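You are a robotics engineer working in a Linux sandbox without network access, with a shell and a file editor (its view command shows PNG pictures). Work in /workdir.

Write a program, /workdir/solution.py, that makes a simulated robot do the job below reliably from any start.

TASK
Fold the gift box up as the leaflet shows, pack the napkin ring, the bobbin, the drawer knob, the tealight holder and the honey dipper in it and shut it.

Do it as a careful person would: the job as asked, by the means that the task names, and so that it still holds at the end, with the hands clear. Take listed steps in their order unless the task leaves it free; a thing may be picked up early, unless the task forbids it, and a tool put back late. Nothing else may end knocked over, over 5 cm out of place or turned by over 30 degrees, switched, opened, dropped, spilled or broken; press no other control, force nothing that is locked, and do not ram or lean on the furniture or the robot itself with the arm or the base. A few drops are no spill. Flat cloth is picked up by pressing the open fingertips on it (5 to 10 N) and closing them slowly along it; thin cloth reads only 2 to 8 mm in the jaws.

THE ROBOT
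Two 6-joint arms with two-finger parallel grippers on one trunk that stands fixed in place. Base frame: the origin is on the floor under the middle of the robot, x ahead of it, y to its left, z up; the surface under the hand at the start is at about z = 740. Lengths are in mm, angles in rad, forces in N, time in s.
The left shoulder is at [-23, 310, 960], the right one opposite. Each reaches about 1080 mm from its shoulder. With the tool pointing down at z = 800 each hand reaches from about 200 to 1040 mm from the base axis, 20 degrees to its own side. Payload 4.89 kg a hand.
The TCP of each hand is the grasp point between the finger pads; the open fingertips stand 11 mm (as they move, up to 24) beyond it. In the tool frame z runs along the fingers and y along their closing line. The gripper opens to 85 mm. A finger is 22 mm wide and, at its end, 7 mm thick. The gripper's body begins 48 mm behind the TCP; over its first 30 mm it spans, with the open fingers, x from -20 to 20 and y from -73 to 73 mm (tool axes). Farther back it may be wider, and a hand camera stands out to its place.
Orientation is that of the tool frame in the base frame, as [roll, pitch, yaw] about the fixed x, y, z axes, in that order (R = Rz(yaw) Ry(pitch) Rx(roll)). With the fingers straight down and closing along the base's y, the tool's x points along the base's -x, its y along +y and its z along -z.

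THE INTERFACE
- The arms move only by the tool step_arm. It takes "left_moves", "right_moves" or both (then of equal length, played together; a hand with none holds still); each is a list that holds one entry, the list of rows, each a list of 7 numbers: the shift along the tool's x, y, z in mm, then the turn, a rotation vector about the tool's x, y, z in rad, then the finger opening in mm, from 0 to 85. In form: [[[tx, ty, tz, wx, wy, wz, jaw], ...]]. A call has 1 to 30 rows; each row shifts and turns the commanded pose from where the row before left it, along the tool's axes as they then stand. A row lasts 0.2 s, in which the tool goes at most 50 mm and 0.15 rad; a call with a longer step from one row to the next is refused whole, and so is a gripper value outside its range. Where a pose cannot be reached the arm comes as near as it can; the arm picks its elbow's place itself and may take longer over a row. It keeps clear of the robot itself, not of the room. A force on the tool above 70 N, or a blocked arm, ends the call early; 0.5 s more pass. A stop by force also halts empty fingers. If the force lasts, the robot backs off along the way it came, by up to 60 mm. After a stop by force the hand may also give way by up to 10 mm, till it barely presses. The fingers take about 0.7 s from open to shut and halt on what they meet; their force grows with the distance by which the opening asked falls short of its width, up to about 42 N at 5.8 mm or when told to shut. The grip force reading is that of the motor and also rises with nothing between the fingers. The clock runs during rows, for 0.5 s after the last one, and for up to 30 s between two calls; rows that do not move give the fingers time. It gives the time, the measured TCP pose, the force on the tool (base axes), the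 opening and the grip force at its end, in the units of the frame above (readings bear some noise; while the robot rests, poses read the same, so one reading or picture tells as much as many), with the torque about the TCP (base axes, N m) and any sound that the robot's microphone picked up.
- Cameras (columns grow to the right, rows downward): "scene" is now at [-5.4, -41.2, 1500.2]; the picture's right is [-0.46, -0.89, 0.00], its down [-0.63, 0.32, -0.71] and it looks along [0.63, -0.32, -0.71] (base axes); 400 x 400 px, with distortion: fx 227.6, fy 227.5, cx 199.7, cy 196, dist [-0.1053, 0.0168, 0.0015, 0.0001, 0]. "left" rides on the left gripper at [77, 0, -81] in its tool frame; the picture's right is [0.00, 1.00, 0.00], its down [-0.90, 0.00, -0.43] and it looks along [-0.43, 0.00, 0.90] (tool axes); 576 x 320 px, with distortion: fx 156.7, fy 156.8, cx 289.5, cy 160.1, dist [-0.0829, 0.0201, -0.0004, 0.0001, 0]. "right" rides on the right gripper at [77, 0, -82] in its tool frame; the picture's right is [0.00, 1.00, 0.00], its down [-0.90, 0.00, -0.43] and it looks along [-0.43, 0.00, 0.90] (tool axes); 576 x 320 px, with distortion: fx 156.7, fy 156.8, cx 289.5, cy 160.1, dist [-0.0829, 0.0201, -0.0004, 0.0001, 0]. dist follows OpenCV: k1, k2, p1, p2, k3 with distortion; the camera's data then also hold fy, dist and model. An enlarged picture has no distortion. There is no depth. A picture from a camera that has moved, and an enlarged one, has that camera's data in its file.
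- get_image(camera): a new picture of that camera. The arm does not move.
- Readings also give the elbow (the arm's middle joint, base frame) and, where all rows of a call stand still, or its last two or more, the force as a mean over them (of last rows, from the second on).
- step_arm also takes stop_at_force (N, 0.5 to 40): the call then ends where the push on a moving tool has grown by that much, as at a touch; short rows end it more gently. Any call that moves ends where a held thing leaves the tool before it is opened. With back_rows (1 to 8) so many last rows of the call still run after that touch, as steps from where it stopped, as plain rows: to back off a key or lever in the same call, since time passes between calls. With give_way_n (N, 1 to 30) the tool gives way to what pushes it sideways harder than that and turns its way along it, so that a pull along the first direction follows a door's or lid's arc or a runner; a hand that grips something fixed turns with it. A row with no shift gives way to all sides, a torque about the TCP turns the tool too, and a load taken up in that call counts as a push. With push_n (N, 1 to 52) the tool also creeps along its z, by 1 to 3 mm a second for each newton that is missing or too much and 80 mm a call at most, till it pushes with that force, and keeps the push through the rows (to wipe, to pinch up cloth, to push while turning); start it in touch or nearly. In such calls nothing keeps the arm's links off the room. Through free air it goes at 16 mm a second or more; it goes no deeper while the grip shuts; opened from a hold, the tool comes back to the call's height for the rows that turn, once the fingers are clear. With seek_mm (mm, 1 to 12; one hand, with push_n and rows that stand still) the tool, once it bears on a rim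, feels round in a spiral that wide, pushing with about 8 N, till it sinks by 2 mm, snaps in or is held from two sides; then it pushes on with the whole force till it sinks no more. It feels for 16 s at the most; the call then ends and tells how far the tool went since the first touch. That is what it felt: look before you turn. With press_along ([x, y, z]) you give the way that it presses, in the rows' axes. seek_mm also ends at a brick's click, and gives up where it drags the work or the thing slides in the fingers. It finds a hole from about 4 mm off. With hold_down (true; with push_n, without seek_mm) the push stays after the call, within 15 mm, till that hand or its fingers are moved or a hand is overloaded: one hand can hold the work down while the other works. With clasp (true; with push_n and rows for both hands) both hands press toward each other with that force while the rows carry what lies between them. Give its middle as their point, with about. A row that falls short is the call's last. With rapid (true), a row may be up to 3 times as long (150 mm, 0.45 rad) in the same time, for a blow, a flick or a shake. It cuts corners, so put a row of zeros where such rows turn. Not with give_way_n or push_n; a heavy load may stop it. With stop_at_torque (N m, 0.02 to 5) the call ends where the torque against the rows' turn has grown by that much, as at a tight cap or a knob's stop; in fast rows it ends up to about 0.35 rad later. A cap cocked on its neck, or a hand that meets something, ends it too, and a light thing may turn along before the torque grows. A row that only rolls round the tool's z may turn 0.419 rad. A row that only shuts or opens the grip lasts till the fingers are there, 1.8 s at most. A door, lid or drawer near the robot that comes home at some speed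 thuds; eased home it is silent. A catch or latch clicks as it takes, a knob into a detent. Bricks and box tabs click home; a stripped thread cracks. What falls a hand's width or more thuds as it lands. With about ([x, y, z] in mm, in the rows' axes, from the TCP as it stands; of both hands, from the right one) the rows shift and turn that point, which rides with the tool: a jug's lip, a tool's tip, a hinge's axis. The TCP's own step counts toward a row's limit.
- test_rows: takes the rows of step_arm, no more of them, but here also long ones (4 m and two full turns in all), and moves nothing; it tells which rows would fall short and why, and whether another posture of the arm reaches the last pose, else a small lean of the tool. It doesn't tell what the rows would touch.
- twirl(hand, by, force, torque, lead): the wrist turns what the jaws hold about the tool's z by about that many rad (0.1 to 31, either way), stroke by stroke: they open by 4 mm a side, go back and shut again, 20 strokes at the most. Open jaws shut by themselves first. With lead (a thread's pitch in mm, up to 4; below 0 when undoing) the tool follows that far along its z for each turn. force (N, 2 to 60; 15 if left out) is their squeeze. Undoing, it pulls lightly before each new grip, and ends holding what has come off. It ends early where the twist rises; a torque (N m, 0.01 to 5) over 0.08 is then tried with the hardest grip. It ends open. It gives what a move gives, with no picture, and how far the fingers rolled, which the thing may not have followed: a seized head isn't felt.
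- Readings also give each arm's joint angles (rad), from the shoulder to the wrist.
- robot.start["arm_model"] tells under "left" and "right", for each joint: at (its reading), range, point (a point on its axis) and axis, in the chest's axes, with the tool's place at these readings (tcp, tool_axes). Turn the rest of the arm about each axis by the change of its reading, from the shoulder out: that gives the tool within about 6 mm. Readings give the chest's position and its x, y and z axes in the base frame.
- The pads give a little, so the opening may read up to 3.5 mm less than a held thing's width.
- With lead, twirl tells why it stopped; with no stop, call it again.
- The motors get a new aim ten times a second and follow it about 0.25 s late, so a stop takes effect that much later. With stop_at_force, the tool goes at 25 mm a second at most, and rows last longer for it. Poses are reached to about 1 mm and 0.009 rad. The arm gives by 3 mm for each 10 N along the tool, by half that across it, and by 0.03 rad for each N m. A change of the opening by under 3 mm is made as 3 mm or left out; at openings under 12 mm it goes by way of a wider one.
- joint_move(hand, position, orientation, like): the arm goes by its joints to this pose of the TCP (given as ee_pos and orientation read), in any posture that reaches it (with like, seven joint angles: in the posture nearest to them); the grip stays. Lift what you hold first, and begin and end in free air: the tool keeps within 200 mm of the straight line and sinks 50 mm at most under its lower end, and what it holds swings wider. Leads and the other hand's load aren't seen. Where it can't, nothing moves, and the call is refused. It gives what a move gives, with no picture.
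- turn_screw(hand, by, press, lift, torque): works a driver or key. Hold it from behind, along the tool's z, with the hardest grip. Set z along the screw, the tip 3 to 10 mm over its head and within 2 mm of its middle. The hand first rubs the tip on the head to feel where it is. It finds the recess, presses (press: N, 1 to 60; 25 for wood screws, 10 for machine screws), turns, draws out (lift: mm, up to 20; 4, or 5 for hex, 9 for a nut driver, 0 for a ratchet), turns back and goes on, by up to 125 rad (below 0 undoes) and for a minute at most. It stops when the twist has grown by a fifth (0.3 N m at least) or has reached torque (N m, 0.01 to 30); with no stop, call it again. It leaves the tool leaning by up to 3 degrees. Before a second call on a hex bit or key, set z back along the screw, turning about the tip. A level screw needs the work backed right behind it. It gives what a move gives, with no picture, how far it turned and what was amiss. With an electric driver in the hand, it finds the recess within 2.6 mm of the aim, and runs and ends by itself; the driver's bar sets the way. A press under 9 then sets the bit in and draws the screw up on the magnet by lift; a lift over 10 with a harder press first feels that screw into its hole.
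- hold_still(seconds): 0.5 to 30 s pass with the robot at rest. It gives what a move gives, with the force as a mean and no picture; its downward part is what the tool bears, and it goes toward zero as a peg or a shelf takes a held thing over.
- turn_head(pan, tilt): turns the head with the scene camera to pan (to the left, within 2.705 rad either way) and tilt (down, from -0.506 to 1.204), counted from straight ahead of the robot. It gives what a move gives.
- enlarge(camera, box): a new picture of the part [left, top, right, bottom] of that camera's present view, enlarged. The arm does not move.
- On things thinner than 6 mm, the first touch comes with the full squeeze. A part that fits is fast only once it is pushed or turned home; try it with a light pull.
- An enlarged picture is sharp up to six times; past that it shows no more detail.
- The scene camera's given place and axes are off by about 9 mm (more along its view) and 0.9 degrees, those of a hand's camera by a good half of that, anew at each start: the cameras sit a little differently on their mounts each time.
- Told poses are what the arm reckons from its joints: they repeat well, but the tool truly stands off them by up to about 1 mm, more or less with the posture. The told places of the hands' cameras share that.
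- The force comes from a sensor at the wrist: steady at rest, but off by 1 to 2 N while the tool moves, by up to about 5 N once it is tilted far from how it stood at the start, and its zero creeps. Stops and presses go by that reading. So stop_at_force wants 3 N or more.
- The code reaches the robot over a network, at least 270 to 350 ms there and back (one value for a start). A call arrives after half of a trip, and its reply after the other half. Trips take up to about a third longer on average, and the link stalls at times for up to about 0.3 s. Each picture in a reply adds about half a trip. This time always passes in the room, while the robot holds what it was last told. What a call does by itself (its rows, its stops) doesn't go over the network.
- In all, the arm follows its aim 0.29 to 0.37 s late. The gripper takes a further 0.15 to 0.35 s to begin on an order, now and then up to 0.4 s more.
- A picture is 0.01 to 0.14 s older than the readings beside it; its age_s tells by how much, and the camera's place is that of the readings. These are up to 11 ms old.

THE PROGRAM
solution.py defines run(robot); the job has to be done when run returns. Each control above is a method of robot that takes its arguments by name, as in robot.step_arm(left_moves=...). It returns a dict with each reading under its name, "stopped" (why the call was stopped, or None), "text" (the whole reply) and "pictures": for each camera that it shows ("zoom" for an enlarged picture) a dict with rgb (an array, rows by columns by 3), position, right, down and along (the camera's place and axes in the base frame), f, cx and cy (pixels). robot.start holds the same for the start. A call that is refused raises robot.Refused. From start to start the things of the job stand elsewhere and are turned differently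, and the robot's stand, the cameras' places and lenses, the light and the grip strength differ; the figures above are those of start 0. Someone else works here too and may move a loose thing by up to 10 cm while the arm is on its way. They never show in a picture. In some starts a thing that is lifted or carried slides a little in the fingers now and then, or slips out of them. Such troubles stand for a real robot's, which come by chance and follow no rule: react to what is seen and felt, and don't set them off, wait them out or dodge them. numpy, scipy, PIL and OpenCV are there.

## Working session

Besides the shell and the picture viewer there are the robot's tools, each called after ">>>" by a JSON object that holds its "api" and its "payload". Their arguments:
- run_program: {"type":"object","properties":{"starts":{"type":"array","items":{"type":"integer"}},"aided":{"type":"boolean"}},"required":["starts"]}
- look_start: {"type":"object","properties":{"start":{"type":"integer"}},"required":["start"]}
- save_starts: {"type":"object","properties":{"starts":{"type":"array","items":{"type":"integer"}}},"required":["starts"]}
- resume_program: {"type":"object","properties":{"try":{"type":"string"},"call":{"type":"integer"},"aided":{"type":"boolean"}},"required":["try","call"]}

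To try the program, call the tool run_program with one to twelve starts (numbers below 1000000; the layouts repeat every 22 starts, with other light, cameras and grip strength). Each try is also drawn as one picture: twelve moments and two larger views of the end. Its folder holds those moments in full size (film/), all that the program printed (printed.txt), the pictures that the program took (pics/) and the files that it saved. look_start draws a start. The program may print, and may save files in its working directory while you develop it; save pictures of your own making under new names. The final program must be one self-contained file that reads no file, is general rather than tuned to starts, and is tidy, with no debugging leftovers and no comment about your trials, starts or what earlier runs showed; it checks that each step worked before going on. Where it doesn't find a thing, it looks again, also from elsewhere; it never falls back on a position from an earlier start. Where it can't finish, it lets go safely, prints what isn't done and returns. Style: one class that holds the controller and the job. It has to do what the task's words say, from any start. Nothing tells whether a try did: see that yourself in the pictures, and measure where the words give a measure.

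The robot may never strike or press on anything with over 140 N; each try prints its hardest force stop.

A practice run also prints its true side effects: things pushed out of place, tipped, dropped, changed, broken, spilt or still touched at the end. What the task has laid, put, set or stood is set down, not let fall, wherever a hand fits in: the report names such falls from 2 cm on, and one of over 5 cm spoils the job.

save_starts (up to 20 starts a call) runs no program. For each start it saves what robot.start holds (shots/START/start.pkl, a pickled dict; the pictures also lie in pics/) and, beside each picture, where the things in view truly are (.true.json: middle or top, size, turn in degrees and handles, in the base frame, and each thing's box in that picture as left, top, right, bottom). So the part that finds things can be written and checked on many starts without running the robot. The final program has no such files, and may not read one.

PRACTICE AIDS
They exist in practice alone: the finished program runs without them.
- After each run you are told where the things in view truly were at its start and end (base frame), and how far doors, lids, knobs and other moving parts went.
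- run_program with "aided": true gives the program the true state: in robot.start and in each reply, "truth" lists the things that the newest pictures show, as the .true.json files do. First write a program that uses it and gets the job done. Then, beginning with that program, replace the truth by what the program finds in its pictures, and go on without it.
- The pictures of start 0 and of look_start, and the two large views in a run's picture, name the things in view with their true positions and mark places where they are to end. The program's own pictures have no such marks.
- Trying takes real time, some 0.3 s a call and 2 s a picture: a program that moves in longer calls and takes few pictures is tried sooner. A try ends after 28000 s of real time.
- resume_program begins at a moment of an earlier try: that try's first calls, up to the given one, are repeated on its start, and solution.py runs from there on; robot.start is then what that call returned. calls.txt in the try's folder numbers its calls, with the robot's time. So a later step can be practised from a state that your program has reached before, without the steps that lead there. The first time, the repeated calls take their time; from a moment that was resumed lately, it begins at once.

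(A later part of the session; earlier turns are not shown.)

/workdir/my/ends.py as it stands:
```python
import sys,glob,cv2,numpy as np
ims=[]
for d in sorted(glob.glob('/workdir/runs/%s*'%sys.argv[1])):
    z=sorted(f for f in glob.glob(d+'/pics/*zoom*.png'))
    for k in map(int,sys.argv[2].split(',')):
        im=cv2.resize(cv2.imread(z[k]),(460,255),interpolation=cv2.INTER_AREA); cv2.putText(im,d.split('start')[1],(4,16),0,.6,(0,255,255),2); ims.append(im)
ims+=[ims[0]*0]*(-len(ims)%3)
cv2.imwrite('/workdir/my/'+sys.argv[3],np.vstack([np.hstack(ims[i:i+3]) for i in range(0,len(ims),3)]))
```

View /workdir/my/a.png

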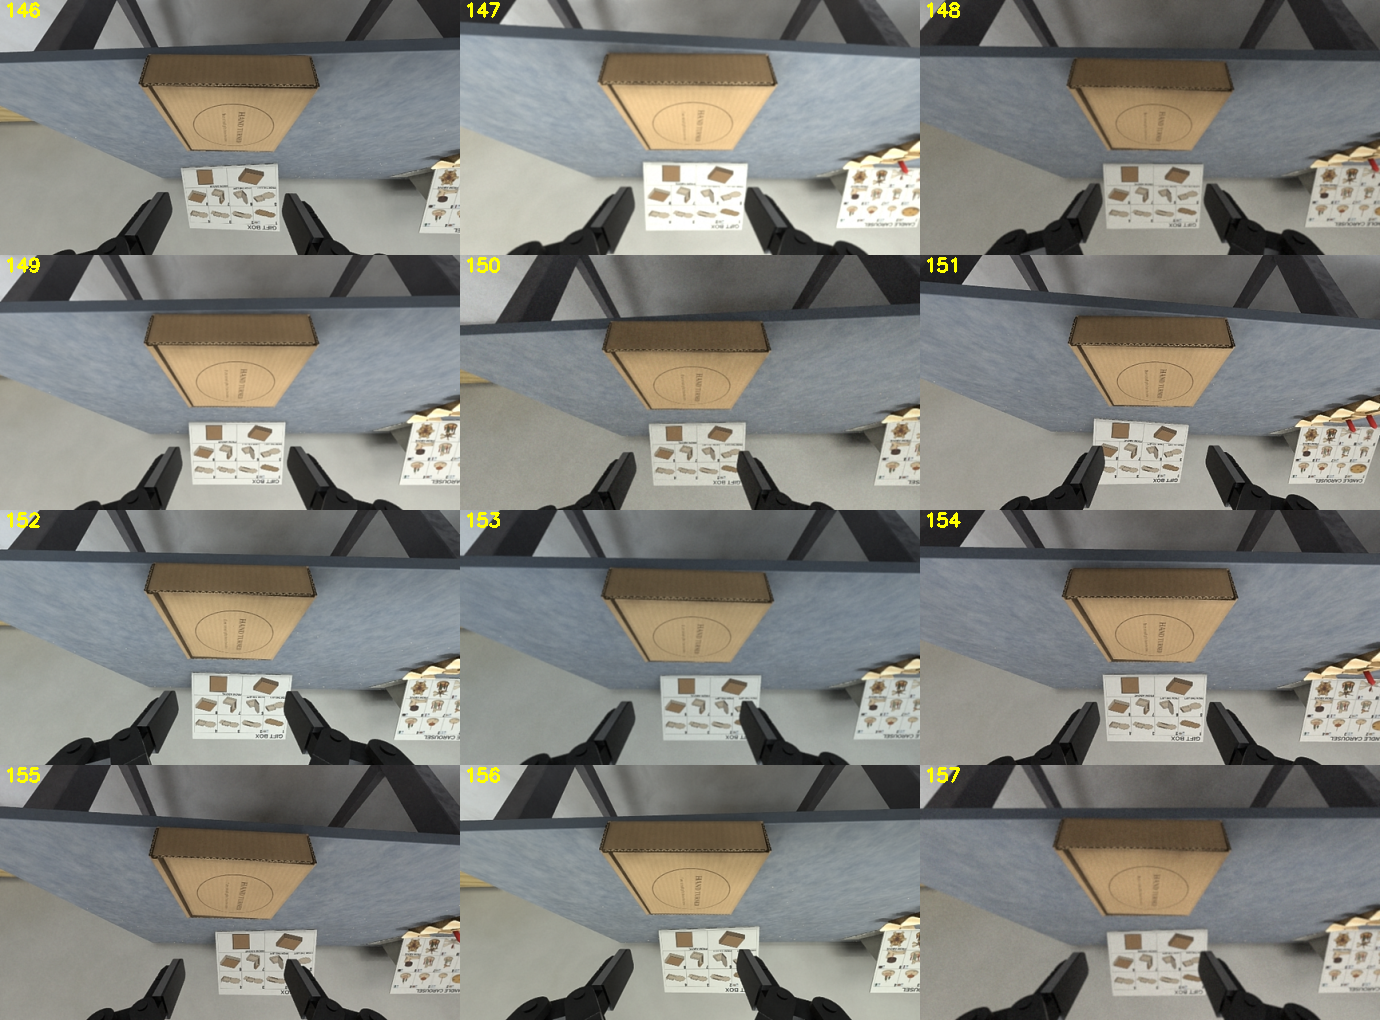

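View /workdir/my/b.png

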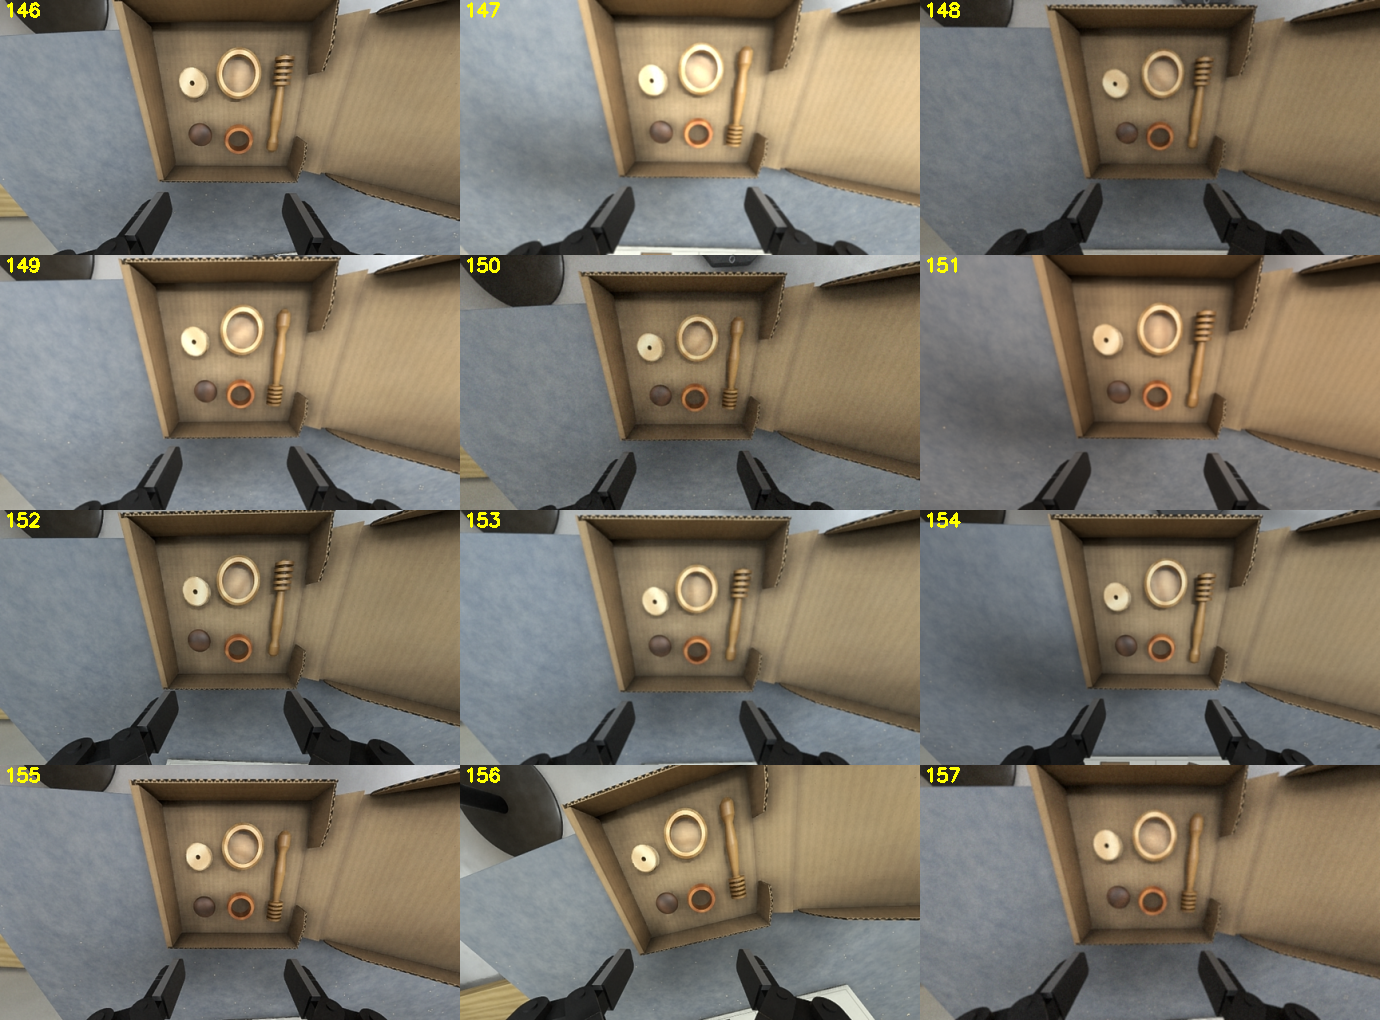

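>>> {"api": "run_program", "payload": {"starts": [158,159,160,161,162,163,164,165,166,167], "aided": false}}

```text
start 158: the program ran to its end; ended at 834 s after 325 calls; force stops 0; side effects: none; picture: runs/125_start158/film.png
truly, at the start (base frame, mm): gift box middle [618.0, -179.0, 741.0], turned 22.0 degrees; napkin ring middle [669.0, -522.0, 751.0], turned -101.0 degrees; gift box inside top [617.0, -178.0, 743.0], turned 22.0 degrees; bobbin middle [820.0, -598.0, 752.0], turned 119.0 degrees; drawer knob middle [853.0, -504.0, 752.0], turned -8.0 degrees; tealight holder middle [693.0, -419.0, 751.0], turned -27.0 degrees; honey dipper middle [586.0, -500.0, 751.0], turned 117.0 degrees; gift box left back ear middle [459.0, -108.0, 741.0], turned to 0.0 degrees (shut 90.0, open 0.0); gift box left lid wing middle [421.0, 11.0, 741.0], turned to 0.0 degrees (shut 90.0, open 0.0); gift box back wall middle [571.0, -63.0, 741.0], turned to -0.0 degrees (shut 90.0, open 0.0); gift box lid middle [526.0, 49.0, 741.0], turned to 0.0 degrees (shut 90.0, open 0.0); gift box left side middle [506.0, -224.0, 741.0], turned to 0.0 degrees (shut 90.0, open 0.0); gift box right back ear middle [683.0, -18.0, 741.0], turned to 0.0 degrees (shut 90.0, open 0.0); gift box lid flap middle [482.0, 157.0, 741.0], turned to 0.0 degrees (shut 90.0, open 0.0); gift box right lid wing middle [627.0, 94.0, 741.0], turned to 0.0 degrees (shut 90.0, open 0.0); gift box left front ear middle [553.0, -343.0, 741.0], turned to -0.0 degrees (shut 90.0, open 0.0)
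truly, at the end (base frame, mm): gift box middle [574.0, -149.0, 741.0], turned 5.0 degrees; napkin ring middle [616.0, -134.0, 754.0], turned -51.0 degrees; gift box inside top [573.0, -147.0, 743.0], turned 5.0 degrees; bobbin middle [549.0, -202.0, 755.0], turned -151.0 degrees; drawer knob middle [614.0, -188.0, 755.0], turned 72.0 degrees; tealight holder middle [531.0, -141.0, 754.0], turned -21.0 degrees; honey dipper middle [570.0, -80.0, 754.0], turned -176.0 degrees; vane middle [545.0, 483.0, 768.0], turned -90.0 degrees; vane middle [601.0, 483.0, 768.0], turned -90.0 degrees; vane hub middle [570.0, 655.0, 749.0], turned -90.0 degrees; vane middle [657.0, 483.0, 768.0], turned -90.0 degrees
truly, parts that move: gift box left back ear turns from 90 (shut) to 0 (open) degrees: 0 at the start, -74.1 to 161.1 on the way, 89.4 at the end; gift box left lid wing turns from 90 (shut) to 0 (open) degrees: 0 at the start, 0 to 172 on the way, 98.4 at the end; gift box back wall turns from 90 (shut) to 0 (open) degrees: -0 at the start, -0 to 90.5 on the way, 87.5 at the end; gift box lid turns from 90 (shut) to 0 (open) degrees: 0 at the start, -1.7 to 93.3 on the way, 93.3 at the end; gift box left side turns from 90 (shut) to 0 (open) degrees: 0 at the start, 0 to 159.4 on the way, 90 at the end; gift box right back ear turns from 90 (shut) to 0 (open) degrees: 0 at the start, -77.9 to 160.5 on the way, 89.4 at the end; gift box lid flap turns from 90 (shut) to 0 (open) degrees: 0 at the start, 0 to 130.7 on the way, 86.4 at the end; gift box right lid wing turns from 90 (shut) to 0 (open) degrees: 0 at the start, 0 to 172 on the way, 97.3 at the end
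The box is folded, packed and shut.

start 159: the program ran to its end; ended at 867 s after 323 calls; force stops 0; side effects: none; picture: runs/125_start159/film.png
truly, at the start (base frame, mm): gift box middle [699.0, 420.0, 742.0], turned 23.0 degrees; napkin ring middle [845.0, 39.0, 751.0], turned -7.0 degrees; gift box inside top [698.0, 421.0, 743.0], turned 23.0 degrees; bobbin middle [939.0, 270.0, 752.0], turned 171.0 degrees; drawer knob middle [973.0, 146.0, 752.0], turned -112.0 degrees; tealight holder middle [1026.0, 200.0, 751.0], turned -174.0 degrees; honey dipper middle [882.0, 130.0, 751.0], turned -31.0 degrees; gift box left side middle [587.0, 373.0, 742.0], turned to -0.0 degrees (shut 90.0, open 0.0); gift box left back ear middle [539.0, 489.0, 742.0], turned to -0.0 degrees (shut 90.0, open 0.0); gift box left front ear middle [636.0, 256.0, 742.0], turned to -0.0 degrees (shut 90.0, open 0.0); gift box back wall middle [650.0, 536.0, 742.0], turned to -0.1 degrees (shut 90.0, open 0.0); gift box left lid wing middle [500.0, 608.0, 741.0], turned to 0.0 degrees (shut 90.0, open 0.0); gift box front wall middle [747.0, 304.0, 742.0], turned to -0.0 degrees (shut 90.0, open 0.0); gift box wall top middle [757.0, 278.0, 742.0], turned to 0.0 degrees (shut 90.0, open 0.0); gift box lid middle [604.0, 647.0, 741.0], turned to 0.1 degrees (shut 90.0, open 0.0); gift box inner wall middle [768.0, 254.0, 742.0], turned to 0.0 degrees (shut 90.0, open 0.0)
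truly, at the end (base frame, mm): gift box middle [633.0, 311.0, 741.0], turned 45.0 degrees; gift box inside top [632.0, 312.0, 743.0], turned 45.0 degrees; bobbin middle [643.0, 255.0, 755.0], turned 127.0 degrees; drawer knob middle [689.0, 303.0, 755.0], turned -97.0 degrees; tealight holder middle [595.0, 291.0, 754.0], turned 36.0 degrees; gift box back wall middle [560.0, 383.0, 766.0], turned to 87.4 degrees (shut 90.0, open 0.0); gift box right back ear middle [612.0, 430.0, 766.0], turned to 89.4 degrees (shut 90.0, open 0.0); gift box left back ear middle [514.0, 331.0, 766.0], turned to 89.4 degrees (shut 90.0, open 0.0)
truly, parts that move: gift box left side turns from 90 (shut) to 0 (open) degrees: -0 at the start, -0 to 159.7 on the way, 89.2 at the end; gift box left back ear turns from 90 (shut) to 0 (open) degrees: -0 at the start, -75 to 161.7 on the way, 89.4 at the end; gift box left front ear turns from 90 (shut) to 0 (open) degrees: -0 at the start, -75 to 143.6 on the way, 89.6 at the end; gift box back wall turns from 90 (shut) to 0 (open) degrees: -0.1 at the start, -0.1 to 90.5 on the way, 87.4 at the end; gift box left lid wing turns from 90 (shut) to 0 (open) degrees: 0 at the start, 0 to 172 on the way, 97.4 at the end; gift box front wall turns from 90 (shut) to 0 (open) degrees: -0 at the start, -0 to 92.9 on the way, 89.4 at the end; gift box wall top turns from 90 (shut) to 0 (open) degrees: 0 at the start, 0 to 97.9 on the way, 89.4 at the end; gift box lid turns from 90 (shut) to 0 (open) degrees: 0.1 at the start, -1.5 to 92.8 on the way, 92.8 at the end
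The box is folded, packed and shut.

start 160: the program ran to its end; ended at 872 s after 337 calls; force stops 0; side effects: none; picture: runs/125_start160/film.png
truly, at the start (base frame, mm): gift box middle [801.0, 324.0, 741.0], turned 26.0 degrees; napkin ring middle [886.0, 77.0, 751.0], turned -81.0 degrees; gift box inside top [801.0, 325.0, 743.0], turned 26.0 degrees; bobbin middle [988.0, 106.0, 752.0], turned -123.0 degrees; drawer knob middle [998.0, 261.0, 754.0], turned 143.0 degrees; tealight holder middle [948.0, 5.0, 751.0], turned -142.0 degrees; honey dipper middle [1083.0, 193.0, 751.0], turned -175.0 degrees; gift box left back ear middle [638.0, 384.0, 741.0], turned to 0.0 degrees (shut 90.0, open 0.0); gift box left lid wing middle [593.0, 500.0, 741.0], turned to 0.0 degrees (shut 90.0, open 0.0); gift box left side middle [693.0, 271.0, 741.0], turned to 0.0 degrees (shut 90.0, open 0.0); gift box back wall middle [747.0, 437.0, 741.0], turned to -0.0 degrees (shut 90.0, open 0.0); gift box lid middle [694.0, 545.0, 741.0], turned to 0.0 degrees (shut 90.0, open 0.0); gift box lid flap middle [643.0, 650.0, 741.0], turned to 0.0 degrees (shut 90.0, open 0.0); gift box left front ear middle [749.0, 157.0, 741.0], turned to -0.0 degrees (shut 90.0, open 0.0); gift box right lid wing middle [792.0, 597.0, 741.0], turned to 0.0 degrees (shut 90.0, open 0.0); gift box right back ear middle [855.0, 489.0, 741.0], turned to 0.0 degrees (shut 90.0, open 0.0)
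truly, at the end (base frame, mm): gift box middle [608.0, 261.0, 741.0], turned 44.0 degrees; gift box inside top [607.0, 262.0, 743.0], turned 44.0 degrees; drawer knob middle [660.0, 257.0, 755.0], turned 156.0 degrees; honey dipper middle [559.0, 308.0, 754.0], turned 43.0 degrees; gift box right back ear middle [590.0, 380.0, 766.0], turned to 89.4 degrees (shut 90.0, open 0.0); gift box back wall middle [537.0, 335.0, 766.0], turned to 87.4 degrees (shut 90.0, open 0.0)
truly, parts that move: gift box left back ear turns from 90 (shut) to 0 (open) degrees: 0 at the start, -74.9 to 160 on the way, 89.4 at the end; gift box left lid wing turns from 90 (shut) to 0 (open) degrees: 0 at the start, 0 to 172 on the way, 98.1 at the end; gift box left side turns from 90 (shut) to 0 (open) degrees: 0 at the start, 0 to 159.7 on the way, 89.3 at the end; gift box back wall turns from 90 (shut) to 0 (open) degrees: -0 at the start, -0 to 90.5 on the way, 87.4 at the end; gift box lid turns from 90 (shut) to 0 (open) degrees: 0 at the start, -0.7 to 92.2 on the way, 92.2 at the end; gift box lid flap turns from 90 (shut) to 0 (open) degrees: 0 at the start, 0 to 131.1 on the way, 87.3 at the end; gift box left front ear turns from 90 (shut) to 0 (open) degrees: -0 at the start, -74.9 to 142.3 on the way, 89.6 at the end; gift box right lid wing turns from 90 (shut) to 0 (open) degrees: 0 at the start, 0 to 172 on the way, 96.9 at the end
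The box is folded, packed and shut.

start 161: the program ran to its end; ended at 875 s after 325 calls; force stops 0; side effects: none; picture: runs/125_start161/film.png
truly, at the start (base frame, mm): gift box middle [740.0, 289.0, 741.0], turned 36.0 degrees; napkin ring middle [1092.0, 231.0, 751.0], turned -107.0 degrees; gift box inside top [739.0, 291.0, 743.0], turned 36.0 degrees; bobbin middle [831.0, 19.0, 752.0], turned -10.0 degrees; drawer knob middle [944.0, 337.0, 752.0], turned 116.0 degrees; tealight holder middle [1019.0, 141.0, 751.0], turned -37.0 degrees; honey dipper middle [892.0, 152.0, 753.0], turned 145.0 degrees; gift box lid middle [596.0, 489.0, 741.0], turned to 0.0 degrees (shut 90.0, open 0.0); gift box right lid wing middle [684.0, 557.0, 741.0], turned to 0.0 degrees (shut 90.0, open 0.0); gift box back wall middle [666.0, 392.0, 741.0], turned to -0.0 degrees (shut 90.0, open 0.0); gift box lid flap middle [528.0, 583.0, 741.0], turned to 0.0 degrees (shut 90.0, open 0.0); gift box left lid wing middle [504.0, 427.0, 741.0], turned to 0.0 degrees (shut 90.0, open 0.0); gift box right back ear middle [764.0, 461.0, 741.0], turned to 0.0 degrees (shut 90.0, open 0.0); gift box left back ear middle [569.0, 321.0, 741.0], turned to 0.0 degrees (shut 90.0, open 0.0); gift box right side middle [837.0, 360.0, 741.0], turned to 0.0 degrees (shut 90.0, open 0.0); gift box left side middle [642.0, 219.0, 741.0], turned to 0.0 degrees (shut 90.0, open 0.0)
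truly, at the end (base frame, mm): gift box middle [614.0, 252.0, 741.0], turned 45.0 degrees; gift box inside top [613.0, 253.0, 743.0], turned 45.0 degrees; bobbin middle [628.0, 197.0, 755.0], turned -70.0 degrees; drawer knob middle [669.0, 248.0, 755.0], turned -170.0 degrees; honey dipper middle [565.0, 297.0, 754.0], turned 45.0 degrees
truly, parts that move: gift box lid turns from 90 (shut) to 0 (open) degrees: 0 at the start, -2.8 to 93.7 on the way, 93.7 at the end; gift box right lid wing turns from 90 (shut) to 0 (open) degrees: 0 at the start, 0 to 172 on the way, 97.1 at the end; gift box back wall turns from 90 (shut) to 0 (open) degrees: -0 at the start, -0 to 90.5 on the way, 87.5 at the end; gift box lid flap turns from 90 (shut) to 0 (open) degrees: 0 at the start, 0 to 129.5 on the way, 86 at the end; gift box left lid wing turns from 90 (shut) to 0 (open) degrees: 0 at the start, 0 to 170.5 on the way, 96.9 at the end; gift box right back ear turns from 90 (shut) to 0 (open) degrees: 0 at the start, -78.6 to 156 on the way, 89.4 at the end; gift box left back ear turns from 90 (shut) to 0 (open) degrees: 0 at the start, -74.4 to 162 on the way, 89.4 at the end; gift box right side turns from 90 (shut) to 0 (open) degrees: 0 at the start, 0 to 160.8 on the way, 89.1 at the end
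The box is folded, packed and shut.

start 162: the program ran to its end; ended at 833 s after 315 calls; force stops 0; side effects: none; picture: runs/125_start162/film.png
truly, at the start (base frame, mm): gift box middle [687.0, 411.0, 741.0], turned 38.0 degrees; napkin ring middle [1005.0, 265.0, 751.0], turned -43.0 degrees; gift box inside top [686.0, 412.0, 743.0], turned 38.0 degrees; bobbin middle [922.0, 261.0, 752.0], turned -74.0 degrees; drawer knob middle [920.0, 74.0, 752.0], turned -161.0 degrees; tealight holder middle [815.0, 15.0, 751.0], turned -86.0 degrees; honey dipper middle [1084.0, 185.0, 751.0], turned 48.0 degrees; gift box left side middle [591.0, 337.0, 741.0], turned to 0.0 degrees (shut 90.0, open 0.0); gift box left back ear middle [515.0, 437.0, 741.0], turned to 0.0 degrees (shut 90.0, open 0.0); gift box left front ear middle [669.0, 236.0, 741.0], turned to -0.0 degrees (shut 90.0, open 0.0); gift box back wall middle [610.0, 510.0, 741.0], turned to -0.0 degrees (shut 90.0, open 0.0); gift box left lid wing middle [447.0, 541.0, 741.0], turned to 0.0 degrees (shut 90.0, open 0.0); gift box front wall middle [764.0, 311.0, 741.0], turned to -0.0 degrees (shut 90.0, open 0.0); gift box lid middle [537.0, 606.0, 741.0], turned to 0.0 degrees (shut 90.0, open 0.0); gift box wall top middle [780.0, 289.0, 741.0], turned to 0.0 degrees (shut 90.0, open 0.0); gift box inner wall middle [797.0, 268.0, 741.0], turned to 0.0 degrees (shut 90.0, open 0.0)
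truly, at the end (base frame, mm): gift box middle [596.0, 273.0, 741.0], turned 42.0 degrees; napkin ring middle [621.0, 314.0, 754.0], turned 14.0 degrees; gift box inside top [595.0, 274.0, 743.0], turned 42.0 degrees; bobbin middle [606.0, 219.0, 755.0], turned -137.0 degrees; tealight holder middle [557.0, 255.0, 754.0], turned -103.0 degrees; honey dipper middle [555.0, 329.0, 754.0], turned -138.0 degrees; gift box back wall middle [527.0, 349.0, 766.0], turned to 87.5 degrees (shut 90.0, open 0.0); gift box right back ear middle [581.0, 393.0, 766.0], turned to 89.5 degrees (shut 90.0, open 0.0)
truly, parts that move: gift box left side turns from 90 (shut) to 0 (open) degrees: 0 at the start, 0 to 160 on the way, 89.3 at the end; gift box left back ear turns from 90 (shut) to 0 (open) degrees: 0 at the start, -75.9 to 157.6 on the way, 89.5 at the end; gift box left front ear turns from 90 (shut) to 0 (open) degrees: -0 at the start, -75.9 to 142.3 on the way, 89.6 at the end; gift box back wall turns from 90 (shut) to 0 (open) degrees: -0 at the start, -0 to 90.5 on the way, 87.5 at the end; gift box left lid wing turns from 90 (shut) to 0 (open) degrees: 0 at the start, 0 to 172 on the way, 97.8 at the end; gift box front wall turns from 90 (shut) to 0 (open) degrees: -0 at the start, -0 to 92.1 on the way, 89.4 at the end; gift box lid turns from 90 (shut) to 0 (open) degrees: 0 at the start, -1.5 to 93.3 on the way, 93.3 at the end; gift box wall top turns from 90 (shut) to 0 (open) degrees: 0 at the start, 0 to 97.8 on the way, 88.3 at the end
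The box is folded, packed and shut.

start 163: the program ran to its end; ended at 799 s after 313 calls; force stops 0; side effects: none; picture: runs/125_start163/film.png
truly, at the start (base frame, mm): gift box middle [656.0, -215.0, 742.0], turned -4.0 degrees; napkin ring middle [686.0, -600.0, 751.0], turned -24.0 degrees; gift box inside top [656.0, -213.0, 743.0], turned -4.0 degrees; bobbin middle [755.0, -498.0, 752.0], turned 56.0 degrees; drawer knob middle [551.0, -522.0, 752.0], turned -133.0 degrees; tealight holder middle [901.0, -409.0, 751.0], turned -116.0 degrees; honey dipper middle [863.0, -489.0, 751.0], turned 11.0 degrees; gift box left back ear middle [543.0, -82.0, 742.0], turned to -0.0 degrees (shut 90.0, open 0.0); gift box left side middle [535.0, -207.0, 742.0], turned to -0.0 degrees (shut 90.0, open 0.0); gift box left lid wing middle [561.0, 41.0, 741.0], turned to 0.0 degrees (shut 90.0, open 0.0); gift box back wall middle [664.0, -89.0, 742.0], turned to -0.1 degrees (shut 90.0, open 0.0); gift box lid middle [671.0, 31.0, 741.0], turned to 0.1 degrees (shut 90.0, open 0.0); gift box left front ear middle [527.0, -334.0, 742.0], turned to -0.0 degrees (shut 90.0, open 0.0); gift box inner wall middle [644.0, -394.0, 742.0], turned to 0.0 degrees (shut 90.0, open 0.0); gift box wall top middle [646.0, -367.0, 742.0], turned to 0.0 degrees (shut 90.0, open 0.0); gift box front wall middle [648.0, -340.0, 742.0], turned to -0.0 degrees (shut 90.0, open 0.0)
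truly, at the end (base frame, mm): gift box middle [574.0, -147.0, 741.0], turned 2.0 degrees; napkin ring middle [615.0, -135.0, 754.0], turned 23.0 degrees; gift box inside top [574.0, -145.0, 743.0], turned 2.0 degrees; bobbin middle [545.0, -198.0, 755.0], turned 129.0 degrees; drawer knob middle [606.0, -189.0, 755.0], turned -41.0 degrees; honey dipper middle [573.0, -81.0, 754.0], turned 2.0 degrees; vane middle [545.0, 483.0, 768.0], turned -90.0 degrees; vane middle [601.0, 483.0, 768.0], turned -90.0 degrees; vane hub middle [570.0, 655.0, 749.0], turned -90.0 degrees; vane middle [657.0, 483.0, 768.0], turned -90.0 degrees
truly, parts that move: gift box left back ear turns from 90 (shut) to 0 (open) degrees: -0 at the start, -74.8 to 160.5 on the way, 89.4 at the end; gift box left side turns from 90 (shut) to 0 (open) degrees: -0 at the start, -0 to 159.7 on the way, 89.3 at the end; gift box left lid wing turns from 90 (shut) to 0 (open) degrees: 0 at the start, 0 to 172 on the way, 95 at the end; gift box back wall turns from 90 (shut) to 0 (open) degrees: -0.1 at the start, -0.1 to 90.5 on the way, 87.5 at the end; gift box lid turns from 90 (shut) to 0 (open) degrees: 0.1 at the start, -1.5 to 93.3 on the way, 93.3 at the end; gift box left front ear turns from 90 (shut) to 0 (open) degrees: -0 at the start, -74.9 to 142.7 on the way, 89.6 at the end; gift box inner wall turns from 90 (shut) to 0 (open) degrees: 0 at the start, 0 to 119 on the way, 87.7 at the end; gift box wall top turns from 90 (shut) to 0 (open) degrees: 0 at the start, 0 to 97.9 on the way, 91.4 at the end
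The box is folded, packed and shut.

start 164: the program ran to its end; ended at 877 s after 334 calls; force stops 0; side effects: none; picture: runs/125_start164/film.png
truly, at the start (base frame, mm): gift box middle [576.0, 468.0, 742.0], turned 68.0 degrees; napkin ring middle [876.0, 293.0, 751.0], turned 143.0 degrees; gift box inside top [575.0, 468.0, 743.0], turned 68.0 degrees; bobbin middle [999.0, 379.0, 752.0], turned 4.0 degrees; drawer knob middle [972.0, 251.0, 752.0], turned -117.0 degrees; tealight holder middle [923.0, 178.0, 751.0], turned -179.0 degrees; honey dipper middle [822.0, 80.0, 751.0], turned 81.0 degrees; gift box back wall middle [460.0, 515.0, 742.0], turned to -0.1 degrees (shut 90.0, open 0.0); gift box left back ear middle [415.0, 404.0, 742.0], turned to -0.0 degrees (shut 90.0, open 0.0); gift box lid middle [348.0, 561.0, 741.0], turned to 0.1 degrees (shut 90.0, open 0.0); gift box left side middle [531.0, 356.0, 742.0], turned to -0.0 degrees (shut 90.0, open 0.0); gift box right back ear middle [506.0, 627.0, 742.0], turned to -0.0 degrees (shut 90.0, open 0.0); gift box left lid wing middle [303.0, 459.0, 741.0], turned to 0.0 degrees (shut 90.0, open 0.0); gift box right side middle [622.0, 579.0, 742.0], turned to -0.0 degrees (shut 90.0, open 0.0); gift box right lid wing middle [387.0, 665.0, 741.0], turned to 0.0 degrees (shut 90.0, open 0.0); gift box front wall middle [693.0, 420.0, 742.0], turned to -0.0 degrees (shut 90.0, open 0.0)
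truly, at the end (base frame, mm): gift box middle [628.0, 317.0, 741.0], turned 48.0 degrees; napkin ring middle [647.0, 358.0, 754.0], turned 177.0 degrees; gift box inside top [627.0, 318.0, 743.0], turned 48.0 degrees; bobbin middle [643.0, 262.0, 755.0], turned -68.0 degrees; drawer knob middle [683.0, 318.0, 755.0], turned -114.0 degrees; tealight holder middle [590.0, 294.0, 754.0], turned -176.0 degrees; honey dipper middle [575.0, 359.0, 754.0], turned 48.0 degrees; gift box back wall middle [552.0, 385.0, 766.0], turned to 87.4 degrees (shut 90.0, open 0.0); gift box right back ear middle [601.0, 434.0, 766.0], turned to 89.4 degrees (shut 90.0, open 0.0); gift box left back ear middle [508.0, 331.0, 766.0], turned to 89.4 degrees (shut 90.0, open 0.0)
truly, parts that move: gift box back wall turns from 90 (shut) to 0 (open) degrees: -0.1 at the start, -0.1 to 90.5 on the way, 87.4 at the end; gift box left back ear turns from 90 (shut) to 0 (open) degrees: -0 at the start, -75.3 to 158.6 on the way, 89.4 at the end; gift box lid turns from 90 (shut) to 0 (open) degrees: 0.1 at the start, -1.7 to 93.1 on the way, 93.1 at the end; gift box left side turns from 90 (shut) to 0 (open) degrees: -0 at the start, -0 to 159.8 on the way, 89.3 at the end; gift box right back ear turns from 90 (shut) to 0 (open) degrees: -0 at the start, -78.9 to 157.8 on the way, 89.4 at the end; gift box left lid wing turns from 90 (shut) to 0 (open) degrees: 0 at the start, 0 to 172 on the way, 97.4 at the end; gift box right side turns from 90 (shut) to 0 (open) degrees: -0 at the start, -0 to 161.1 on the way, 89 at the end; gift box right lid wing turns from 90 (shut) to 0 (open) degrees: 0 at the start, 0 to 172 on the way, 96.9 at the end
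The box is folded, packed and shut.

start 165: the program ran to its end; ended at 878 s after 334 calls; force stops 0; side effects: none; picture: runs/125_start165/film.png
truly, at the start (base frame, mm): gift box middle [638.0, 350.0, 741.0], turned 70.0 degrees; napkin ring middle [820.0, 63.0, 751.0], turned -53.0 degrees; gift box inside top [636.0, 350.0, 743.0], turned 70.0 degrees; bobbin middle [1044.0, 350.0, 752.0], turned -20.0 degrees; tealight holder middle [900.0, 130.0, 751.0], turned -2.0 degrees; honey dipper middle [934.0, 364.0, 751.0], turned -155.0 degrees; gift box right back ear middle [562.0, 506.0, 741.0], turned to 0.0 degrees (shut 90.0, open 0.0); gift box right lid wing middle [442.0, 539.0, 741.0], turned to 0.0 degrees (shut 90.0, open 0.0); gift box back wall middle [520.0, 393.0, 741.0], turned to -0.0 degrees (shut 90.0, open 0.0); gift box right side middle [679.0, 463.0, 741.0], turned to 0.0 degrees (shut 90.0, open 0.0); gift box lid middle [407.0, 434.0, 741.0], turned to 0.0 degrees (shut 90.0, open 0.0); gift box left side middle [597.0, 236.0, 741.0], turned to 0.0 degrees (shut 90.0, open 0.0); gift box left front ear middle [716.0, 193.0, 741.0], turned to -0.0 degrees (shut 90.0, open 0.0); box leaflet middle [839.0, 668.0, 873.0], turned -41.0 degrees; gift box left back ear middle [479.0, 279.0, 741.0], turned to 0.0 degrees (shut 90.0, open 0.0); gift box lid flap middle [298.0, 474.0, 741.0], turned to 0.0 degrees (shut 90.0, open 0.0)
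truly, at the end (base frame, mm): gift box middle [608.0, 262.0, 741.0], turned 45.0 degrees; napkin ring middle [628.0, 302.0, 754.0], turned -8.0 degrees; gift box inside top [606.0, 263.0, 743.0], turned 45.0 degrees; bobbin middle [620.0, 211.0, 755.0], turned -94.0 degrees; tealight holder middle [571.0, 241.0, 754.0], turned -13.0 degrees; honey dipper middle [560.0, 310.0, 754.0], turned -135.0 degrees; gift box right back ear middle [587.0, 381.0, 766.0], turned to 89.5 degrees (shut 90.0, open 0.0); gift box back wall middle [535.0, 334.0, 766.0], turned to 87.5 degrees (shut 90.0, open 0.0)
truly, parts that move: gift box right back ear turns from 90 (shut) to 0 (open) degrees: 0 at the start, -78.9 to 159.1 on the way, 89.5 at the end; gift box right lid wing turns from 90 (shut) to 0 (open) degrees: 0 at the start, 0 to 172 on the way, 96.8 at the end; gift box back wall turns from 90 (shut) to 0 (open) degrees: -0 at the start, -0 to 90.5 on the way, 87.5 at the end; gift box right side turns from 90 (shut) to 0 (open) degrees: 0 at the start, 0 to 161 on the way, 89 at the end; gift box lid turns from 90 (shut) to 0 (open) degrees: 0 at the start, -3.4 to 94.1 on the way, 94.1 at the end; gift box left side turns from 90 (shut) to 0 (open) degrees: 0 at the start, 0 to 159.7 on the way, 89.5 at the end; gift box left front ear turns from 90 (shut) to 0 (open) degrees: -0 at the start, -75.1 to 142.7 on the way, 89.6 at the end; gift box left back ear turns from 90 (shut) to 0 (open) degrees: 0 at the start, -75 to 158.2 on the way, 89.5 at the end
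The box is folded, packed and shut.

start 166: the program ran to its end; ended at 912 s after 340 calls; force stops 0; side effects: none; picture: runs/125_start166/film.png
truly, at the start (base frame, mm): gift box middle [692.0, 354.0, 741.0], turned 82.0 degrees; napkin ring middle [913.0, 176.0, 751.0], turned -137.0 degrees; gift box inside top [691.0, 354.0, 743.0], turned 82.0 degrees; bobbin middle [1064.0, 129.0, 752.0], turned 169.0 degrees; drawer knob middle [1000.0, 214.0, 752.0], turned -65.0 degrees; tealight holder middle [770.0, 136.0, 751.0], turned -68.0 degrees; honey dipper middle [847.0, 30.0, 751.0], turned 84.0 degrees; gift box lid middle [448.0, 388.0, 741.0], turned to 0.0 degrees (shut 90.0, open 0.0); gift box right lid wing middle [460.0, 498.0, 741.0], turned to 0.0 degrees (shut 90.0, open 0.0); gift box back wall middle [568.0, 371.0, 741.0], turned to -0.0 degrees (shut 90.0, open 0.0); gift box lid flap middle [334.0, 404.0, 741.0], turned to 0.0 degrees (shut 90.0, open 0.0); gift box left lid wing middle [430.0, 279.0, 741.0], turned to 0.0 degrees (shut 90.0, open 0.0); gift box right back ear middle [585.0, 491.0, 741.0], turned to 0.0 degrees (shut 90.0, open 0.0); gift box left back ear middle [552.0, 252.0, 741.0], turned to 0.0 degrees (shut 90.0, open 0.0); gift box right side middle [709.0, 474.0, 741.0], turned to 0.0 degrees (shut 90.0, open 0.0); gift box left side middle [676.0, 235.0, 741.0], turned to 0.0 degrees (shut 90.0, open 0.0)
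truly, at the end (base frame, mm): gift box middle [620.0, 255.0, 741.0], turned 43.0 degrees; napkin ring middle [643.0, 291.0, 754.0], turned -79.0 degrees; gift box inside top [619.0, 256.0, 743.0], turned 43.0 degrees; drawer knob middle [673.0, 250.0, 755.0], turned -67.0 degrees; honey dipper middle [575.0, 303.0, 754.0], turned 42.0 degrees
truly, parts that move: gift box lid turns from 90 (shut) to 0 (open) degrees: 0 at the start, -2 to 93.9 on the way, 93.9 at the end; gift box right lid wing turns from 90 (shut) to 0 (open) degrees: 0 at the start, 0 to 172 on the way, 97 at the end; gift box back wall turns from 90 (shut) to 0 (open) degrees: -0 at the start, -0 to 90.5 on the way, 87.5 at the end; gift box lid flap turns from 90 (shut) to 0 (open) degrees: 0 at the start, 0 to 130.5 on the way, 85.9 at the end; gift box left lid wing turns from 90 (shut) to 0 (open) degrees: 0 at the start, 0 to 172 on the way, 97.5 at the end; gift box right back ear turns from 90 (shut) to 0 (open) degrees: 0 at the start, -78.8 to 160 on the way, 89.5 at the end; gift box left back ear turns from 90 (shut) to 0 (open) degrees: 0 at the start, -74 to 160.2 on the way, 89.5 at the end; gift box right side turns from 90 (shut) to 0 (open) degrees: 0 at the start, 0 to 160.9 on the way, 89 at the end
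The box is folded, packed and shut.

start 167: the program ran to its end; ended at 920 s after 359 calls; force stops 0; side effects: none; picture: runs/125_start167/film.png
truly, at the start (base frame, mm): gift box middle [781.0, 449.0, 741.0], turned 50.0 degrees; napkin ring middle [1017.0, 197.0, 751.0], turned 178.0 degrees; gift box inside top [779.0, 450.0, 743.0], turned 50.0 degrees; bobbin middle [850.0, 183.0, 752.0], turned -176.0 degrees; drawer knob middle [933.0, 96.0, 752.0], turned -35.0 degrees; tealight holder middle [929.0, 225.0, 751.0], turned 41.0 degrees; honey dipper middle [732.0, 158.0, 751.0], turned -172.0 degrees; gift box left lid wing middle [518.0, 524.0, 741.0], turned to 0.0 degrees (shut 90.0, open 0.0); gift box lid middle [592.0, 607.0, 741.0], turned to 0.0 degrees (shut 90.0, open 0.0); gift box left back ear middle [607.0, 437.0, 741.0], turned to 0.0 degrees (shut 90.0, open 0.0); gift box lid flap middle [503.0, 681.0, 741.0], turned to 0.0 degrees (shut 90.0, open 0.0); gift box back wall middle [684.0, 530.0, 741.0], turned to -0.0 degrees (shut 90.0, open 0.0); gift box right lid wing middle [660.0, 694.0, 741.0], turned to 0.0 degrees (shut 90.0, open 0.0); gift box left side middle [703.0, 356.0, 741.0], turned to 0.0 degrees (shut 90.0, open 0.0); gift box right back ear middle [762.0, 622.0, 741.0], turned to 0.0 degrees (shut 90.0, open 0.0)
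truly, at the end (base frame, mm): gift box middle [610.0, 250.0, 741.0], turned 45.0 degrees; gift box inside top [609.0, 251.0, 743.0], turned 45.0 degrees; bobbin middle [623.0, 194.0, 755.0], turned 124.0 degrees; drawer knob middle [663.0, 247.0, 755.0], turned -49.0 degrees; honey dipper middle [565.0, 298.0, 754.0], turned -135.0 degrees
truly, parts that move: gift box left lid wing turns from 90 (shut) to 0 (open) degrees: 0 at the start, 0 to 172 on the way, 97.2 at the end; gift box lid turns from 90 (shut) to 0 (open) degrees: 0 at the start, -1.7 to 93.6 on the way, 93.6 at the end; gift box left back ear turns from 90 (shut) to 0 (open) degrees: 0 at the start, -75.4 to 160.6 on the way, 89.5 at the end; gift box lid flap turns from 90 (shut) to 0 (open) degrees: 0 at the start, 0 to 132.4 on the way, 86.3 at the end; gift box back wall turns from 90 (shut) to 0 (open) degrees: -0 at the start, -0 to 90.5 on the way, 88.2 at the end; gift box right lid wing turns from 90 (shut) to 0 (open) degrees: 0 at the start, 0 to 172 on the way, 97 at the end; gift box left side turns from 90 (shut) to 0 (open) degrees: 0 at the start, 0 to 159.8 on the way, 89.9 at the end; gift box right back ear turns from 90 (shut) to 0 (open) degrees: 0 at the start, -78.9 to 159.4 on the way, 89.5 at the end
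The box is folded, packed and shut.
```

```bash
cd /workdir/my; python3 ends.py 125 -1 a.png; python3 ends.py 125 -5 b.png; cmp /workdir/solution.py /workdir/runs/125_start167/solution.py && cmp /workdir/solution.py /workdir/runs/124_start146/solution.py && echo same; grep -nE "truth|open\(|pickle|imwrite|np\.(save|load)|TODO|debug" /workdir/solution.py; grep -n "print(" /workdir/solution.py; grep -n "^class \|^def run" /workdir/solution.py; python3 -m pyflakes /workdir/solution.py 2>&1 | head; cat /workdir/runs/12[45]_*/printed.txt | sort | uniq -c; grep -il "thud" /workdir/runs/12[45]_*/calls.txt
```

```text
same
452:def footprint(folds, origin, axes, eye=None):
482:            covered = np.pad(footprint(folds, origin, turn(UP, heading), view["place"]), 120)
1160:        apart = distance_from(footprint(self.folds, self.origin, self.axes))
1557:        apart = distance_from(footprint(self.folds, self.origin, self.axes))
1729:        now = footprint(self.folds, self.origin, self.axes)
1730:        shapes = [footprint(self.folds, *place) for move in moves for place in move[2][1:]] or [now]
1782:            overlap = [(footprint(self.folds, *place) * (self.clutter < 12)).sum() for place in places]
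1895:                apart = distance_from(footprint(self.folds, self.origin, self.axes))
1970:                print(f"Trying again: {error}.")
1988:            print(f"The hands stay where they are: {error}.")
1989:        print("Not done: " + "; ".join(step[0] for step in steps) if steps else "The box is folded, packed and shut.")
85:class Trouble(Exception):
89:class Astray(Trouble):
93:class OutOfReach(Trouble):
602:class GiftBoxJob:
1992:def run(robot):
python3.13: No module named pyflakes
     22 The box is folded, packed and shut.
      4 Trying again: the box is not where it was.
```

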